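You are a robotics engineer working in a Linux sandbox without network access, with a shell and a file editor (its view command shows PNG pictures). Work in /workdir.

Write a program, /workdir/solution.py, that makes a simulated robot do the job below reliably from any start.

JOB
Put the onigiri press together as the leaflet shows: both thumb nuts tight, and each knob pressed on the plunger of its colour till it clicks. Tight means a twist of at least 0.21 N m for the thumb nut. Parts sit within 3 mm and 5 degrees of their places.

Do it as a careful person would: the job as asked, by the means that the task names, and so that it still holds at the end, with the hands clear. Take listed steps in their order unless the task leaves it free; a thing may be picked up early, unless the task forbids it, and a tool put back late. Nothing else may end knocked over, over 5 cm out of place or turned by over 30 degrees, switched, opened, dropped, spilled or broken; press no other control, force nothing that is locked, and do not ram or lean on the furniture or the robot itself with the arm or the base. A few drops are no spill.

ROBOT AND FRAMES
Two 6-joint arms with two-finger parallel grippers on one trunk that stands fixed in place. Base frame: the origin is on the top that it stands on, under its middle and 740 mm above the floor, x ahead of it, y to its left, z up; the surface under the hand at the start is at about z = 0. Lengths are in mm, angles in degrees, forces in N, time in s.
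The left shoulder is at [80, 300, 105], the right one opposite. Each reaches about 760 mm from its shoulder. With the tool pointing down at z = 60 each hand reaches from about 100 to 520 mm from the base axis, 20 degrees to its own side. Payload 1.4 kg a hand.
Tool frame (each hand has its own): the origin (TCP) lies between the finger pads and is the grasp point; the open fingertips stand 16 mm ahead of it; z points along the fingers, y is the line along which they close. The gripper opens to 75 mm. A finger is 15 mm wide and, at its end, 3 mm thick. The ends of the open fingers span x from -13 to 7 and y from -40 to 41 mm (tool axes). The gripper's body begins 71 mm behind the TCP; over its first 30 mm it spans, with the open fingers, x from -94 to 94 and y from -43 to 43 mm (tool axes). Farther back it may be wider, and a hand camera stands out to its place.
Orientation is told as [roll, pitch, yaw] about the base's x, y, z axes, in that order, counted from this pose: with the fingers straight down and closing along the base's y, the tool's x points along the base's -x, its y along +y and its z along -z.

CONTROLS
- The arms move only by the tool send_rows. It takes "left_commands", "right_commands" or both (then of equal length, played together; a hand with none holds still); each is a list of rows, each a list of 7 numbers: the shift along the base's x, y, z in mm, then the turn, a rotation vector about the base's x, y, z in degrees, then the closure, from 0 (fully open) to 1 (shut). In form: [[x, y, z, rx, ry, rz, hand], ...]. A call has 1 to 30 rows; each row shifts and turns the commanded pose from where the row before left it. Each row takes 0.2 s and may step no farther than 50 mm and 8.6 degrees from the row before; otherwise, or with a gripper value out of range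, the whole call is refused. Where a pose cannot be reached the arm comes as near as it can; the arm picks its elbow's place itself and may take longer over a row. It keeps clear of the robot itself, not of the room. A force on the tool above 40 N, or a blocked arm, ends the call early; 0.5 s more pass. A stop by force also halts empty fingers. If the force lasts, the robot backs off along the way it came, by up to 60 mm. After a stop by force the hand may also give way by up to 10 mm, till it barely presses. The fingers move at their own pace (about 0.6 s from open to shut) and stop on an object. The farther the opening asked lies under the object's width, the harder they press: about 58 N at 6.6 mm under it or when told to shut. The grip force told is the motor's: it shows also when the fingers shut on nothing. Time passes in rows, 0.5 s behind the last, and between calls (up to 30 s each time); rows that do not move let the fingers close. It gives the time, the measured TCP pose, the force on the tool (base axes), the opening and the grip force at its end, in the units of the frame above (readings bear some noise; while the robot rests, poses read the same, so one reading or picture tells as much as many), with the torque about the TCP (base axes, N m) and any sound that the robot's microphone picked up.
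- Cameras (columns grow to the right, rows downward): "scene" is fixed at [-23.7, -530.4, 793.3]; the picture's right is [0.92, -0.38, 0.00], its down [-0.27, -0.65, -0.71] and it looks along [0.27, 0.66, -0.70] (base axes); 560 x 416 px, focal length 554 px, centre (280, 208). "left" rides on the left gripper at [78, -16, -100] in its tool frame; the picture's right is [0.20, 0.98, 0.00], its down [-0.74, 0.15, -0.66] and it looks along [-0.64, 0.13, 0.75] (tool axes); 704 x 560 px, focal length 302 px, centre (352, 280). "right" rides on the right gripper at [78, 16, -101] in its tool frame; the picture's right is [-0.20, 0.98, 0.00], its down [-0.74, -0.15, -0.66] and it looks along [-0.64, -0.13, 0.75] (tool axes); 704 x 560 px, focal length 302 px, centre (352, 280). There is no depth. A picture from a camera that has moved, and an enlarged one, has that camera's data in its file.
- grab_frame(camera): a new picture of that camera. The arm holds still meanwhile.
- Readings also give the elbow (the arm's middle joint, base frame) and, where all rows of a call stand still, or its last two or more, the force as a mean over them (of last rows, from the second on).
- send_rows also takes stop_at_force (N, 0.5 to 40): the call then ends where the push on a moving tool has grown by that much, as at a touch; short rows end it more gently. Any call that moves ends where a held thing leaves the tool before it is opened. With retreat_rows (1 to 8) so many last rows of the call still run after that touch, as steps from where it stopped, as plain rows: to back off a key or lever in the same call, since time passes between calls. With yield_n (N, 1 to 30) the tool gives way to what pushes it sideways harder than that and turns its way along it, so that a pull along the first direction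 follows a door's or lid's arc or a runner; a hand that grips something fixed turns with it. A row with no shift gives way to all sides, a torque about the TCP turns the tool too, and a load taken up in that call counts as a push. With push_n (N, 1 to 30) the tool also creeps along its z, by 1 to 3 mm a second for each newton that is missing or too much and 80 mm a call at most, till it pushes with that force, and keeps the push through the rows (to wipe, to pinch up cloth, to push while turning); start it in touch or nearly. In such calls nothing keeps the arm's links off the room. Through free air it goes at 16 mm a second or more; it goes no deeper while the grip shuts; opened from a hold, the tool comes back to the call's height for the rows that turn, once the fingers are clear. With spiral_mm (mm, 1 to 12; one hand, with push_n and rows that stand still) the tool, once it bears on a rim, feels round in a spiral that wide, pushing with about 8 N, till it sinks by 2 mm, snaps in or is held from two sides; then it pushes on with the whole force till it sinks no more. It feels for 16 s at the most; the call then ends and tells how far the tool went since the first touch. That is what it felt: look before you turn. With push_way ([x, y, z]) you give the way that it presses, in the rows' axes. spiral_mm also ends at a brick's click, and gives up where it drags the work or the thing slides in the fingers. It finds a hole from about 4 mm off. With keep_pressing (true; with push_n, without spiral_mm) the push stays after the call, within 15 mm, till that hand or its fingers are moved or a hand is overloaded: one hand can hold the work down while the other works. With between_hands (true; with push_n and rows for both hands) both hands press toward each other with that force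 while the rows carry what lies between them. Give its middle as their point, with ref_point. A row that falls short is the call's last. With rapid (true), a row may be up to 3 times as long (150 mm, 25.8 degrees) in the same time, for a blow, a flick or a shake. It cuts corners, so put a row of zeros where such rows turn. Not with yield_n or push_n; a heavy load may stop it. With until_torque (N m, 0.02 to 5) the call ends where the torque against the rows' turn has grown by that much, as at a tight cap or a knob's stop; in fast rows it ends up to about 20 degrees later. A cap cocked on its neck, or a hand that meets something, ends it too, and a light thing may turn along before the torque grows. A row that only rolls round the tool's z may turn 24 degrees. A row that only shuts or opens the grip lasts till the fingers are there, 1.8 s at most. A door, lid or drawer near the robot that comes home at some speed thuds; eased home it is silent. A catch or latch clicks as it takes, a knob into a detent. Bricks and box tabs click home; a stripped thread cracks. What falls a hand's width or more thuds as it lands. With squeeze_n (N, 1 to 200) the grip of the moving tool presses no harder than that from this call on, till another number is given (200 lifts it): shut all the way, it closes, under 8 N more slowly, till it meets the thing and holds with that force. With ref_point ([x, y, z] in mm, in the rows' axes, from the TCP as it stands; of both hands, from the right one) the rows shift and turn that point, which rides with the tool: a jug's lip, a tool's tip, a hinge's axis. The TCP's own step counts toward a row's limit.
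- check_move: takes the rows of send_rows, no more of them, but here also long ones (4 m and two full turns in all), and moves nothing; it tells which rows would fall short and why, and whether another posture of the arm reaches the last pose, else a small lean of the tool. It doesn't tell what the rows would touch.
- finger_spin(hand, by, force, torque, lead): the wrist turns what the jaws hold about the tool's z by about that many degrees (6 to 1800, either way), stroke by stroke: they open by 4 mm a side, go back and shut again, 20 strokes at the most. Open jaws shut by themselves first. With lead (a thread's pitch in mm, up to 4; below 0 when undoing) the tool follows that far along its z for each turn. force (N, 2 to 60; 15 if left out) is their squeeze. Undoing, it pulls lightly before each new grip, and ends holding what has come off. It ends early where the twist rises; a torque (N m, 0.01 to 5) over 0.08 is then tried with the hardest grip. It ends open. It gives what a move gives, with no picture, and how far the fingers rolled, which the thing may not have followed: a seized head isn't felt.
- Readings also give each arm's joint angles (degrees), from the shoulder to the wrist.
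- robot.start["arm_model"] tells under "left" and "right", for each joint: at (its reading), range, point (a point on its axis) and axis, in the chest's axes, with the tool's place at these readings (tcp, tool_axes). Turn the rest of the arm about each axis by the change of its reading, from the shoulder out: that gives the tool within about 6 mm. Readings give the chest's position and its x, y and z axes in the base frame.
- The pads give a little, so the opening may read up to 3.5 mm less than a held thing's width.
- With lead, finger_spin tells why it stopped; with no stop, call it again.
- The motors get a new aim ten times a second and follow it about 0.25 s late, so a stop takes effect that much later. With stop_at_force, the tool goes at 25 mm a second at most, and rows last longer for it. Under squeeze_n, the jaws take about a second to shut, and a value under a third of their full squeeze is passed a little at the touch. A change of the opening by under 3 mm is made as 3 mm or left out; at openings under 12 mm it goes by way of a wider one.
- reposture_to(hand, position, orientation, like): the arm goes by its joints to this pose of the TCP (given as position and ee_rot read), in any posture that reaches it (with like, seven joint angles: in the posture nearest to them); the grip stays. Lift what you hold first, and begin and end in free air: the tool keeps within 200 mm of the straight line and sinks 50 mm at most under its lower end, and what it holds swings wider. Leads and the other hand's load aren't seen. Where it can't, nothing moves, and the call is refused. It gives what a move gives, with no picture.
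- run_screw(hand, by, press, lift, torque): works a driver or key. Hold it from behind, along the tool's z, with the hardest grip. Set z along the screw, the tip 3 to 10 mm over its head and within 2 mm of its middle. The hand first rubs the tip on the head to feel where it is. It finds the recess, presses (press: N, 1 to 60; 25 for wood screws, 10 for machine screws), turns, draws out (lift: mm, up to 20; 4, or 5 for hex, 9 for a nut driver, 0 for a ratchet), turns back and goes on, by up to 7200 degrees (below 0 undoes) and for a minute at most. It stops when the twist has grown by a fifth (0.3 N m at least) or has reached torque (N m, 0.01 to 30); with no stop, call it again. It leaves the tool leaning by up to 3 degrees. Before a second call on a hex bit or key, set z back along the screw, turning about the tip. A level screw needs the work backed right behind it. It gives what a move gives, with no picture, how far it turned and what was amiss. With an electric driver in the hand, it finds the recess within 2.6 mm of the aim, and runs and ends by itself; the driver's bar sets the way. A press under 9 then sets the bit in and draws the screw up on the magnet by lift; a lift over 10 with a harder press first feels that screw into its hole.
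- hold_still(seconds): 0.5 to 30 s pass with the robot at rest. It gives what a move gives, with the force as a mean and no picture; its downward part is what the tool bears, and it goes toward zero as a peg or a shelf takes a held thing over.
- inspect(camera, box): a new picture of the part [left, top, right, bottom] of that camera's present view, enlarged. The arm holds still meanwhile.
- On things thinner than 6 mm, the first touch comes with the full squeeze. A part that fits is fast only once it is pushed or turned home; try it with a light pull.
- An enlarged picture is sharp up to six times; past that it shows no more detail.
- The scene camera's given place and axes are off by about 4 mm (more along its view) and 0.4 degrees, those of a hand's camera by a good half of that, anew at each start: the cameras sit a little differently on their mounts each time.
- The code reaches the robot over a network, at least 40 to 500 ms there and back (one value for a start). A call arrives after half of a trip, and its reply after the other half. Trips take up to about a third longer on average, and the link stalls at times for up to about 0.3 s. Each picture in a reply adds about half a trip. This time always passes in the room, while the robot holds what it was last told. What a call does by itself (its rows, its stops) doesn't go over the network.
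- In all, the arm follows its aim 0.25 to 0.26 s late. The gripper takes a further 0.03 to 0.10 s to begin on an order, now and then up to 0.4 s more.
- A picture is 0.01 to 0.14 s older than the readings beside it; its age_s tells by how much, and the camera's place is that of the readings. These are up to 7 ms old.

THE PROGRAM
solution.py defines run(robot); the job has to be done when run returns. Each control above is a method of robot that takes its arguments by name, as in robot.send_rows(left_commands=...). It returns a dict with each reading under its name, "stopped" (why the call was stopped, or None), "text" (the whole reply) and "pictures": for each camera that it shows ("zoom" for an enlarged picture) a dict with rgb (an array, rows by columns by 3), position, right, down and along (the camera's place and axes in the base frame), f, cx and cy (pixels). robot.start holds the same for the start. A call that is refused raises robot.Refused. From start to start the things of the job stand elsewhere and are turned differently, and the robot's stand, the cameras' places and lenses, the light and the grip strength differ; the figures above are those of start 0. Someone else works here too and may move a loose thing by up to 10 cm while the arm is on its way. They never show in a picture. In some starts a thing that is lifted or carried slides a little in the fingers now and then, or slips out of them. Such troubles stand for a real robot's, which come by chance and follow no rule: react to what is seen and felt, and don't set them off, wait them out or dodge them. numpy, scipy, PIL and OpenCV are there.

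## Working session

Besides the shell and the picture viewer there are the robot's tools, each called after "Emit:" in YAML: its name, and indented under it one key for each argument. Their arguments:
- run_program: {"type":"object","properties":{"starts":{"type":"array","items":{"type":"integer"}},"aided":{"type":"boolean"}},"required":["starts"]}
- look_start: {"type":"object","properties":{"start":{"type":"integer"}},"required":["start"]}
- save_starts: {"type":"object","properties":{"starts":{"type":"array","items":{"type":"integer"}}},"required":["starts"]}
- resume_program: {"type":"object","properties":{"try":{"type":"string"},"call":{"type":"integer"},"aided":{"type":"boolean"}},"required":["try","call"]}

Start 0 reads:
time_s: 0.0
left_position: [397.7, 296.4, 110.3]
left_ee_rot: [-0.3, 1.3, -0.1]
left_contact_force: [0.1, 0.2, -0.7]
left_torque: [-0.01, 0.01, 0.03]
left_opening: 74.9
left_grasp_force: 0.0
left_joint angles: [0.4, 25.8, 0.0, 76.4, 79.1, 89.7, 0.4]
left_elbow: [194.8, 299.1, 343.0]
right_position: [397.5, -297.2, 118.6]
right_ee_rot: [0.3, 1.9, -0.1]
right_contact_force: [-0.2, 0.2, 0.0]
right_torque: [0.0, 0.0, 0.02]
right_opening: 74.9
right_grasp_force: 0.1
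right_joint angles: [0.3, 26.5, 0.0, 73.6, 81.8, 89.7, 0.4]
right_elbow: [198.2, -298.9, 340.9]
chest position: [0.1, 0.0, 105.1]
chest axes: [[1.0, 0.0, 0.0], [0.0, 1.0, 0.0], [0.0, 0.0, 1.0]]
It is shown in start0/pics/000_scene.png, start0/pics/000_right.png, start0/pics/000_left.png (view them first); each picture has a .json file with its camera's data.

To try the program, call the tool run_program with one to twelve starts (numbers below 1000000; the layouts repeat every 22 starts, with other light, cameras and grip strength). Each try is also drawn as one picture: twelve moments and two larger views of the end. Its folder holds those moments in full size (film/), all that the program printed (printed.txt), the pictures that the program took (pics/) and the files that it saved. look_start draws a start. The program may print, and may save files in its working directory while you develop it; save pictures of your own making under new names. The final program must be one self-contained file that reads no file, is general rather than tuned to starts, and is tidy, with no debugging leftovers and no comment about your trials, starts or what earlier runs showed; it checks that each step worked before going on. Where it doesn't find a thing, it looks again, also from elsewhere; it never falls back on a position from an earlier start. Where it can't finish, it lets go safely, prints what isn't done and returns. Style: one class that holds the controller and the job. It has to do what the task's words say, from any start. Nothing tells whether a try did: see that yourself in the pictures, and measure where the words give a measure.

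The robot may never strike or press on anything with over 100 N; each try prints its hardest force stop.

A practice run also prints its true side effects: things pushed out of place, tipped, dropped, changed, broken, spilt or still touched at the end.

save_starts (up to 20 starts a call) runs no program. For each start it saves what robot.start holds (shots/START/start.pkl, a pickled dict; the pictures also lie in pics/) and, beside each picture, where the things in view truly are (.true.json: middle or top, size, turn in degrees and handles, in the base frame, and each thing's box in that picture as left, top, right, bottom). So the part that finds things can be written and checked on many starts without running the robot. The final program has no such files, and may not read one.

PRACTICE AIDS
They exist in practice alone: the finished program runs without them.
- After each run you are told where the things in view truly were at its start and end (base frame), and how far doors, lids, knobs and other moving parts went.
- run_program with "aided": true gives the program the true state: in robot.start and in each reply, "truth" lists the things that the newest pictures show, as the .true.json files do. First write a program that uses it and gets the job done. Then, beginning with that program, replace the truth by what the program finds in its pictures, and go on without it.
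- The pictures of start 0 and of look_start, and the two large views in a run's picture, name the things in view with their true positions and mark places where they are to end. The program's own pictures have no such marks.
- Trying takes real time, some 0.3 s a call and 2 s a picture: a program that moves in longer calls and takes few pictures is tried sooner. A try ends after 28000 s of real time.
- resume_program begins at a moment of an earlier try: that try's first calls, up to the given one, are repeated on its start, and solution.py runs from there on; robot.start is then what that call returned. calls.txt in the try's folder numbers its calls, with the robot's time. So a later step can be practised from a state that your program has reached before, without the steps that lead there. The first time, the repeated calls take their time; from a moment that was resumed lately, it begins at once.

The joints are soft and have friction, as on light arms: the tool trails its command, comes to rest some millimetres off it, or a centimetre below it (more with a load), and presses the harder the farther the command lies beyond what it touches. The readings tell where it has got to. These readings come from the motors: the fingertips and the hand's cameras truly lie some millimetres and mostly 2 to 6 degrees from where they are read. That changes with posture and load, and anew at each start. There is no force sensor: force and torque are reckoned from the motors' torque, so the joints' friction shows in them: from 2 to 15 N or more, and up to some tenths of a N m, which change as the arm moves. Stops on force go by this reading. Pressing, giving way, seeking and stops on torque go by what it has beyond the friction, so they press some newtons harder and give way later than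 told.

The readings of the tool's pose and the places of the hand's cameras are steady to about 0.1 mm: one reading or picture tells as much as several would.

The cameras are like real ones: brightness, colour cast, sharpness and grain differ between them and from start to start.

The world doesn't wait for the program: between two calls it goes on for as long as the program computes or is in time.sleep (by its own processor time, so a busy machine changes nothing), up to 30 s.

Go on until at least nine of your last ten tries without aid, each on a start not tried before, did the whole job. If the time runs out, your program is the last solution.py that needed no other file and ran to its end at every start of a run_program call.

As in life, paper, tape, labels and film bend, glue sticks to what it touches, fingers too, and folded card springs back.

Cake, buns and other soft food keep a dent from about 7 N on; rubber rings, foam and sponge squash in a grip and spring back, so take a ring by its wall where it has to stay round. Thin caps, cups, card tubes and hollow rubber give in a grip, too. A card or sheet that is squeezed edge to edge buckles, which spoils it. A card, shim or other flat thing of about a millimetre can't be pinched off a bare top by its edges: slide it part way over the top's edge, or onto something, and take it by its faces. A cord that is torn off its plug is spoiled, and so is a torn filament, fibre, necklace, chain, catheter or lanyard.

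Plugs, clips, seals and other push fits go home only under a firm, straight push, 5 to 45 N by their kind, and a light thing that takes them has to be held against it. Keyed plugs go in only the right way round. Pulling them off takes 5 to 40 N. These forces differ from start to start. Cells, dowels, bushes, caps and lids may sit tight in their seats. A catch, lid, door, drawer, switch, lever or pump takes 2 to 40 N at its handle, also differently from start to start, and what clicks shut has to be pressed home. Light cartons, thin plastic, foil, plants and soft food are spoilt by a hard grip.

```bash
cd /workdir; ls -laR . | head -60; cat start0/pics/*.json
```

```text
.:
total 16
drwxr-xr-x  4 agent agent 4096 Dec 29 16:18 .
drwxr-xr-x 22 root  root  4096 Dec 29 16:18 ..
drwxr-xr-x  2 agent agent 4096 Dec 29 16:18 pics
drwxr-xr-x  3 agent agent 4096 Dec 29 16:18 start0

./pics:
total 8
drwxr-xr-x 2 agent agent 4096 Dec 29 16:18 .
drwxr-xr-x 4 agent agent 4096 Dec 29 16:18 ..

./start0:
total 12
drwxr-xr-x 3 agent agent 4096 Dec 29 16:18 .
drwxr-xr-x 4 agent agent 4096 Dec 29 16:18 ..
drwxr-xr-x 2 agent agent 4096 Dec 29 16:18 pics

./start0/pics:
total 1504
drwxr-xr-x 2 agent agent   4096 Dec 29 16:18 .
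drwxr-xr-x 3 agent agent   4096 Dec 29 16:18 ..
-rw-r--r-- 1 agent agent    196 Jan  1  1970 000_left.json
-rw-r--r-- 1 agent agent 498525 Jan  1  1970 000_left.png
-rw-r--r-- 1 agent agent    198 Jan  1  1970 000_right.json
-rw-r--r-- 1 agent agent 589861 Jan  1  1970 000_right.png
-rw-r--r-- 1 agent agent    195 Jan  1  1970 000_scene.json
-rw-r--r-- 1 agent agent 425890 Jan  1  1970 000_scene.png
{"position": [321.8, 280.7, 212.1], "right": [-0.2022, 0.9794, -0.0011], "down": [0.7526, 0.1562, 0.6397], "along": [0.6267, 0.1285, -0.7686], "f": 301.7, "cx": 352.0, "cy": 280.0, "age_s": 0.041}{"position": [323.1, -280.6, 221.8], "right": [0.2045, 0.9789, -0.0022], "down": [0.7595, -0.1572, 0.6313], "along": [0.6176, -0.1307, -0.7756], "f": 301.7, "cx": 352.0, "cy": 280.0, "age_s": 0.032}{"position": [-23.7, -530.4, 793.3], "right": [0.9248, -0.3803, 0.0], "down": [-0.2673, -0.6499, -0.7115], "along": [0.2706, 0.658, -0.7027], "f": 554.0, "cx": 280.0, "cy": 208.0, "age_s": 0.041}
```

View /workdir/start0/pics/000_scene.png

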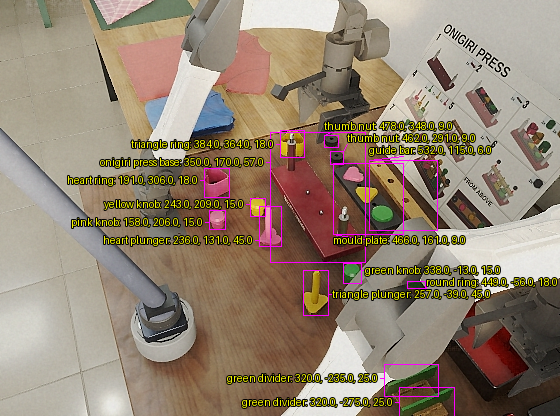

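View /workdir/start0/pics/000_right.png

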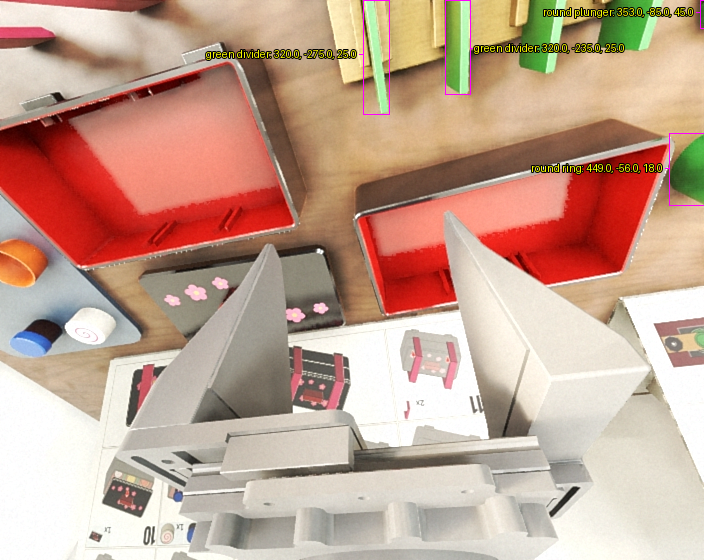

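View /workdir/start0/pics/000_left.png

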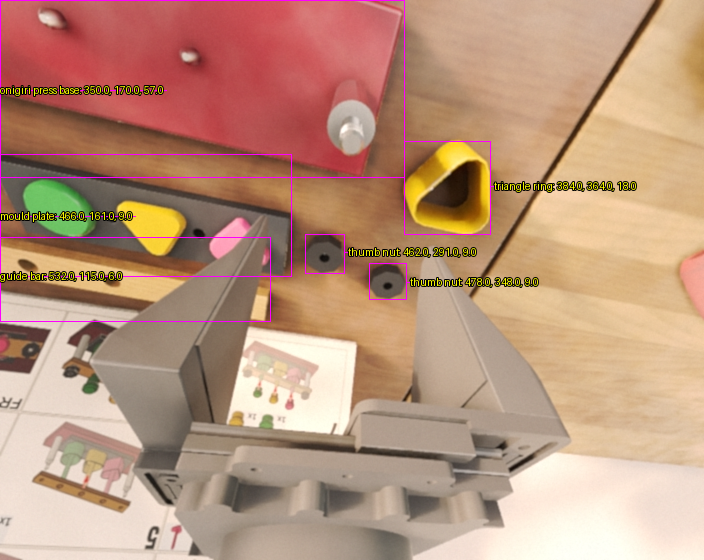

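Emit:
save_starts:
  starts: [0,1,2,3,4,5,6,7,8,9,10,11,12,13,14,15,16,17,18,19]

```text
shots/0: start.pkl, pics/000_scene.true.json, pics/000_right.true.json, pics/000_left.true.json
shots/1: start.pkl, pics/000_scene.true.json, pics/000_right.true.json, pics/000_left.true.json
shots/2: start.pkl, pics/000_scene.true.json, pics/000_right.true.json, pics/000_left.true.json
shots/3: start.pkl, pics/000_scene.true.json, pics/000_right.true.json, pics/000_left.true.json
shots/4: start.pkl, pics/000_scene.true.json, pics/000_right.true.json, pics/000_left.true.json
shots/5: start.pkl, pics/000_scene.true.json, pics/000_right.true.json, pics/000_left.true.json
shots/6: start.pkl, pics/000_scene.true.json, pics/000_right.true.json, pics/000_left.true.json
shots/7: start.pkl, pics/000_scene.true.json, pics/000_right.true.json, pics/000_left.true.json
shots/8: start.pkl, pics/000_scene.true.json, pics/000_right.true.json, pics/000_left.true.json
shots/9: start.pkl, pics/000_scene.true.json, pics/000_right.true.json, pics/000_left.true.json
shots/10: start.pkl, pics/000_scene.true.json, pics/000_right.true.json, pics/000_left.true.json
shots/11: start.pkl, pics/000_scene.true.json, pics/000_right.true.json, pics/000_left.true.json
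shots/12: start.pkl, pics/000_scene.true.json, pics/000_right.true.json, pics/000_left.true.json
shots/13: start.pkl, pics/000_scene.true.json, pics/000_right.true.json, pics/000_left.true.json
shots/14: start.pkl, pics/000_scene.true.json, pics/000_right.true.json, pics/000_left.true.json
shots/15: start.pkl, pics/000_scene.true.json, pics/000_right.true.json, pics/000_left.true.json
shots/16: start.pkl, pics/000_scene.true.json, pics/000_right.true.json, pics/000_left.true.json
shots/17: start.pkl, pics/000_scene.true.json, pics/000_right.true.json, pics/000_left.true.json
shots/18: start.pkl, pics/000_scene.true.json, pics/000_right.true.json, pics/000_left.true.json
shots/19: start.pkl, pics/000_scene.true.json, pics/000_right.true.json, pics/000_left.true.json
```

```bash
cd /workdir; nproc; free -g; python3 -c "import cv2,scipy,numpy,sys;print(cv2.__version__,scipy.__version__,numpy.__version__,sys.version)"; pip list 2>/dev/null; which gcc g++ cc
```

```text
2
               total        used        free      shared  buff/cache   available
Mem:               3           0           3           0           0           3
Swap:              0           0           0
4.12.0 1.16.1 2.3.5 3.13.15 (main, Aug  5 2026, 12:25:43) [GCC 15.3.0]which: no gcc in (/usr/local/sbin:/usr/local/bin:/usr/sbin:/usr/bin:/sbin:/bin)
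which: no g++ in (/usr/local/sbin:/usr/local/bin:/usr/sbin:/usr/bin:/sbin:/bin)
which: no cc in (/usr/local/sbin:/usr/local/bin:/usr/sbin:/usr/bin:/sbin:/bin)
```

Emit:
save_starts:
  starts: [20,21,22,23]

```text
shots/20: start.pkl, pics/000_scene.true.json, pics/000_right.true.json, pics/000_left.true.json
shots/21: start.pkl, pics/000_scene.true.json, pics/000_right.true.json, pics/000_left.true.json
shots/22: start.pkl, pics/000_scene.true.json, pics/000_right.true.json, pics/000_left.true.json
shots/23: start.pkl, pics/000_scene.true.json, pics/000_right.true.json, pics/000_left.true.json
```

```bash
cd /workdir; ls -R shots/0; cat shots/0/pics/000_scene.true.json; echo; cat shots/0/pics/000_left.true.json; python3 -c "
import pickle
d=pickle.load(open('shots/0/start.pkl','rb'))
for k,v in d.items():
    if k!='pictures': print(k,':',v)
print({k:{a:(b if a!='rgb' else b.shape) for a,b in v.items()} for k,v in d['pictures'].items()})
"
```

```text
shots/0:
pics
start.pkl

shots/0/pics:
000_left.json
000_left.png
000_left.true.json
000_right.json
000_right.png
000_right.true.json
000_scene.json
000_scene.png
000_scene.true.json
{"time_s": 0.0, "things": [{"name": "onigiri press base", "centre": [350.0, 170.0, 57.0], "size": [268.0, 86.0, 114.0], "yaw": -90.0, "tilt": 0, "foot_top_z": [0.0, 114.0], "box": [270, 132, 365, 262]}, {"name": "mould plate", "centre": [466.0, 161.0, 9.0], "size": [196.0, 56.0, 17.0], "yaw": -90.0, "tilt": 0, "foot_top_z": [0.0, 17.0], "box": [333, 163, 403, 234]}, {"name": "heart ring", "centre": [191.0, 306.0, 18.0], "size": [53.0, 49.0, 36.0], "yaw": 64.0, "tilt": 0, "foot_top_z": [0.0, 36.0], "box": [204, 168, 229, 197]}, {"name": "heart plunger", "centre": [236.0, 131.0, 45.0], "size": [44.0, 40.0, 90.0], "yaw": -85.0, "tilt": 0, "foot_top_z":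 [0.0, 90.0], "box": [259, 206, 281, 246]}, {"name": "triangle ring", "centre": [384.0, 364.0, 18.0], "size": [53.0, 49.0, 36.0], "yaw": 90.0, "tilt": 0, "foot_top_z": [0.0, 36.0], "box": [280, 130, 304, 157]}, {"name": "triangle plunger", "centre": [257.0, -39.0, 45.0], "size": [45.0, 41.0, 90.0], "yaw": -96.0, "tilt": 0, "foot_top_z": [0.0, 90.0], "box": [303, 270, 328, 315]}, {"name": "round ring", "centre": [449.0, -56.0, 18.0], "size": [50.0, 50.0, 36.0], "yaw": 137.0, "tilt": 0, "foot_top_z": [0.0, 36.0], "box": [407, 281, 425, 288]}, {"name": "round plunger", "centre": [353.0, -85.0, 45.0], "size": [42.0, 42.0, 90.0], "yaw": 124.0, "tilt": 0, "foot_top_z": [0.0, 90.0]}, {"name": "guide bar", "centre": [532.0, 115.0, 6.0], "size": [264.0, 32.0, 11.0], "yaw": -92.0, "tilt": 0, "foot_top_z": [0.0, 11.0], "box": [369, 160, 437, 230]}, {"name": "pink knob", "centre": [158.0, 206.0, 15.0], "size": [31.0, 31.0, 30.0], "yaw": -42.0, "tilt": 0, "foot_top_z": [0.0, 30.0], "box": [209, 210, 225, 229]}, {"name": "yellow knob", "centre": [243.0, 209.0, 15.0], "size": [31.0, 31.0, 30.0], "yaw": 163.0, "tilt": 0, "foot_top_z": [0.0, 30.0], "box": [250, 198, 265, 216]}, {"name": "green knob", "centre": [338.0, -13.0, 15.0], "size": [31.0, 31.0, 30.0], "yaw": 94.0, "tilt": 0, "foot_top_z": [0.0, 30.0], "box": [343, 263, 361, 283]}, {"name": "thumb nut", "centre": [462.0, 291.0, 9.0], "size": [31.0, 31.0, 18.0], "yaw": -92.0, "tilt": 0, "foot_top_z": [0.0, 18.0], "box": [330, 151, 343, 164]}, {"name": "thumb nut", "centre": [478.0, 348.0, 9.0], "size": [31.0, 31.0, 18.0], "yaw": 67.0, "tilt": 0, "foot_top_z": [0.0, 18.0], "box": [324, 135, 338, 147]}, {"name": "green divider", "centre": [320.0, -275.0, 25.0], "size": [4.0, 87.0, 33.0], "yaw": -90.0, "tilt": 0, "foot_top_z": [8.0, 41.0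], "box": [399, 387, 454, 416]}, {"name": "green divider", "centre": [320.0, -235.0, 25.0], "size": [4.0, 87.0, 33.0], "yaw": -90.0, "tilt": 0, "foot_top_z": [8.0, 41.0], "box": [384, 364, 438, 396]}]}
{"time_s": 0.0, "things": [{"name": "onigiri press base", "centre": [350.0, 170.0, 57.0], "size": [268.0, 86.0, 114.0], "yaw": -90.0, "tilt": 0, "foot_top_z": [0.0, 114.0], "box": [0, 0, 404, 177]}, {"name": "mould plate", "centre": [466.0, 161.0, 9.0], "size": [196.0, 56.0, 17.0], "yaw": -90.0, "tilt": 0, "foot_top_z": [0.0, 17.0], "box": [0, 154, 291, 276]}, {"name": "heart ring", "centre": [191.0, 306.0, 18.0], "size": [53.0, 49.0, 36.0], "yaw": 64.0, "tilt": 0, "foot_top_z": [0.0, 36.0]}, {"name": "heart plunger", "centre": [236.0, 131.0, 45.0], "size": [44.0, 40.0, 90.0], "yaw": -85.0, "tilt": 0, "foot_top_z": [0.0, 90.0]}, {"name": "triangle ring", "centre": [384.0, 364.0, 18.0], "size": [53.0, 49.0, 36.0], "yaw": 90.0, "tilt": 0, "foot_top_z": [0.0, 36.0], "box": [404, 141, 490, 234]}, {"name": "triangle plunger", "centre": [257.0, -39.0, 45.0], "size": [45.0, 41.0, 90.0], "yaw": -96.0, "tilt": 0, "foot_top_z": [0.0, 90.0]}, {"name": "round ring", "centre": [449.0, -56.0, 18.0], "size": [50.0, 50.0, 36.0], "yaw": 137.0, "tilt": 0, "foot_top_z": [0.0, 36.0]}, {"name": "round plunger", "centre": [353.0, -85.0, 45.0], "size": [42.0, 42.0, 90.0], "yaw": 124.0, "tilt": 0, "foot_top_z": [0.0, 90.0]}, {"name": "guide bar", "centre": [532.0, 115.0, 6.0], "size": [264.0, 32.0, 11.0], "yaw": -92.0, "tilt": 0, "foot_top_z": [0.0, 11.0], "box": [0, 237, 270, 321]}, {"name": "pink knob", "centre": [158.0, 206.0, 15.0], "size": [31.0, 31.0, 30.0], "yaw": -42.0, "tilt": 0, "foot_top_z": [0.0, 30.0]}, {"name": "yellow knob", "centre": [243.0, 209.0, 15.0], "size": [31.0, 31.0, 30.0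], "yaw": 163.0, "tilt": 0, "foot_top_z": [0.0, 30.0]}, {"name": "green knob", "centre": [338.0, -13.0, 15.0], "size": [31.0, 31.0, 30.0], "yaw": 94.0, "tilt": 0, "foot_top_z": [0.0, 30.0]}, {"name": "thumb nut", "centre": [462.0, 291.0, 9.0], "size": [31.0, 31.0, 18.0], "yaw": -92.0, "tilt": 0, "foot_top_z": [0.0, 18.0], "box": [305, 234, 344, 273]}, {"name": "thumb nut", "centre": [478.0, 348.0, 9.0], "size": [31.0, 31.0, 18.0], "yaw": 67.0, "tilt": 0, "foot_top_z": [0.0, 18.0], "box": [369, 263, 406, 299]}, {"name": "green divider", "centre": [320.0, -275.0, 25.0], "size": [4.0, 87.0, 33.0], "yaw": -90.0, "tilt": 0, "foot_top_z": [8.0, 41.0]}, {"name": "green divider", "centre": [320.0, -235.0, 25.0], "size": [4.0, 87.0, 33.0], "yaw": -90.0, "tilt": 0, "foot_top_z": [8.0, 41.0]}]}stopped : None
text : time_s: 0.0
left_position: [397.7, 296.4, 110.3]
left_ee_rot: [-0.3, 1.3, -0.1]
left_contact_force: [0.1, 0.2, -0.7]
left_torque: [-0.01, 0.01, 0.03]
left_opening: 74.9
left_grasp_force: 0.0
left_joint angles: [0.4, 25.8, 0.0, 76.4, 79.1, 89.7, 0.4]
left_elbow: [194.8, 299.1, 343.0]
right_position: [397.5, -297.2, 118.6]
right_ee_rot: [0.3, 1.9, -0.1]
right_contact_force: [-0.2, 0.2, 0.0]
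right_torque: [0.0, 0.0, 0.02]
right_opening: 74.9
right_grasp_force: 0.1
right_joint angles: [0.3, 26.5, 0.0, 73.6, 81.8, 89.7, 0.4]
right_elbow: [198.2, -298.9, 340.9]
chest position: [0.1, 0.0, 105.1]
chest axes: [[1.0, 0.0, 0.0], [0.0, 1.0, 0.0], [0.0, 0.0, 1.0]]
time_s : 0.0
left_position : [397.7, 296.4, 110.3]
left_ee_rot : [-0.3, 1.3, -0.1]
left_contact_force : [0.1, 0.2, -0.7]
left_torque : [-0.01, 0.01, 0.03]
left_opening : 74.9
left_grasp_force : 0.0
left_joint angles : [0.4, 25.8, 0.0, 76.4, 79.1, 89.7, 0.4]
left_elbow : [194.8, 299.1, 343.0]
right_position : [397.5, -297.2, 118.6]
right_ee_rot : [0.3, 1.9, -0.1]
right_contact_force : [-0.2, 0.2, 0.0]
right_torque : [0.0, 0.0, 0.02]
right_opening : 74.9
right_grasp_force : 0.1
right_joint angles : [0.3, 26.5, 0.0, 73.6, 81.8, 89.7, 0.4]
right_elbow : [198.2, -298.9, 340.9]
chest position : [0.1, 0.0, 105.1]
chest axes : [[1.0, 0.0, 0.0], [0.0, 1.0, 0.0], [0.0, 0.0, 1.0]]
arm_model : {'left': {'at': [0.42, 25.8, 0.0, 76.41, 79.06, 89.69, 0.37], 'range': [[-148.0, 173.0], [-88.0, 118.0], [0.0, 0.0], [2.0, 175.0], [-88.0, 88.0], [2.0, 178.0], [-118.0, 118.0]], 'point': [[60.0, 300.0, -40.9], [80.0, 299.8, 0.0], [80.0, 299.8, 0.0], [194.9, 299.0, 237.7], [447.0, 297.1, 244.5], [484.9, 296.9, 169.7], [444.6, 297.0, 135.3]], 'axis': [[0.0, 0.0, -1.0], [0.0074, 1.0, 0.0], [0.0, 0.0, 0.0], [0.0074, 1.0, 0.0], [0.0074, 1.0, 0.0], [0.9997, -0.0074, -0.0222], [0.0223, 0.0052, 0.9997]], 'slides': [False, False, False, False, False, False, False], 'tcp': [397.7, 296.3, 5.3], 'tool_axes': [[-0.9998, 0.0009, 0.0223], [0.0008, 1.0, -0.0052], [-0.0223, -0.0052, -0.9997]]}, 'right': {'at': [0.29, 26.5, 0.0, 73.62, 81.81, 89.7, 0.4], 'range': [[-148.0, 173.0], [-88.0, 118.0], [0.0, 0.0], [2.0, 175.0], [-88.0, 88.0], [2.0, 178.0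], [-118.0, 118.0]], 'point': [[60.0, -300.0, -40.9], [80.0, -299.9, 0.0], [80.0, -299.9, 0.0], [197.8, -299.3, 236.3], [449.5, -298.0, 252.3], [486.5, -297.8, 177.1], [445.8, -297.8, 143.1]], 'axis': [[0.0, 0.0, 1.0], [-0.0051, 1.0, 0.0], [0.0, 0.0, 0.0], [-0.0051, 1.0, 0.0], [-0.0051, 1.0, 0.0], [-0.9994, -0.0051, 0.0336], [-0.0336, 0.0051, -0.9994]], 'slides': [False, False, False, False, False, False, False], 'tcp': [397.5, -297.1, 13.7], 'tool_axes': [[-0.9994, 0.0019, 0.0336], [0.002, 1.0, 0.005], [-0.0336, 0.0051, -0.9994]]}}
{'scene': {'position': array([ -23.7, -530.4,  793.3]), 'right': array([ 0.9248, -0.3803,  0.    ]), 'down': array([-0.2673, -0.6499, -0.7115]), 'along': array([ 0.2706,  0.658 , -0.7027]), 'f': 554.0, 'cx': 280.0, 'cy': 208.0, 'age_s': 0.041, 'rgb': (416, 560, 3)}, 'right': {'position': array([ 323.1, -280.6,  221.8]), 'right': array([ 0.2045,  0.9789, -0.0022]), 'down': array([ 0.7595, -0.1572,  0.6313]), 'along': array([ 0.6176, -0.1307, -0.7756]), 'f': 301.7, 'cx': 352.0, 'cy': 280.0, 'age_s': 0.032, 'rgb': (560, 704, 3)}, 'left': {'position': array([321.8, 280.7, 212.1]), 'right': array([-0.2022,  0.9794, -0.0011]), 'down': array([0.7526, 0.1562, 0.6397]), 'along': array([ 0.6267,  0.1285, -0.7686]), 'f': 301.7, 'cx': 352.0, 'cy': 280.0, 'age_s': 0.041, 'rgb': (560, 704, 3)}}
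```

```bash
cd /workdir; mkdir -p v; cat > mont.py <<'E'
import sys,cv2,numpy as np
def mont(files,out,cols,scale=1.0,labels=None):
    ims=[cv2.imread(f) if isinstance(f,str) else f for f in files]
    ims=[cv2.resize(i,None,fx=scale,fy=scale,interpolation=cv2.INTER_AREA if scale<1 else cv2.INTER_CUBIC) for i in ims]
    h=max(i.shape[0] for i in ims);w=max(i.shape[1] for i in ims)
    rows=(len(ims)+cols-1)//cols
    M=np.zeros((rows*h,cols*w,3),np.uint8)
    for k,i in enumerate(ims):
        if labels: cv2.putText(i,str(labels[k]),(4,16),0,0.55,(0,0,0),3);cv2.putText(i,str(labels[k]),(4,16),0,0.55,(255,255,255),1)
        M[k//cols*h:k//cols*h+i.shape[0],k%cols*w:k%cols*w+i.shape[1]]=i
    cv2.imwrite(out,M)
if __name__=='__main__':
    mont(sys.argv[4:],sys.argv[1],int(sys.argv[2]),float(sys.argv[3]),[f.split('/')[-1][:-4] for f in sys.argv[4:]])
E
python3 -c "
from mont import mont
mont([f'shots/{i}/pics/000_scene.png' for i in range(12)],'v/a.png',3,1,list(range(12)))
mont([f'shots/{i}/pics/000_scene.png' for i in range(12,24)],'v/b.png',3,1,list(range(12,24)))
"
```

```text
(no output)
```

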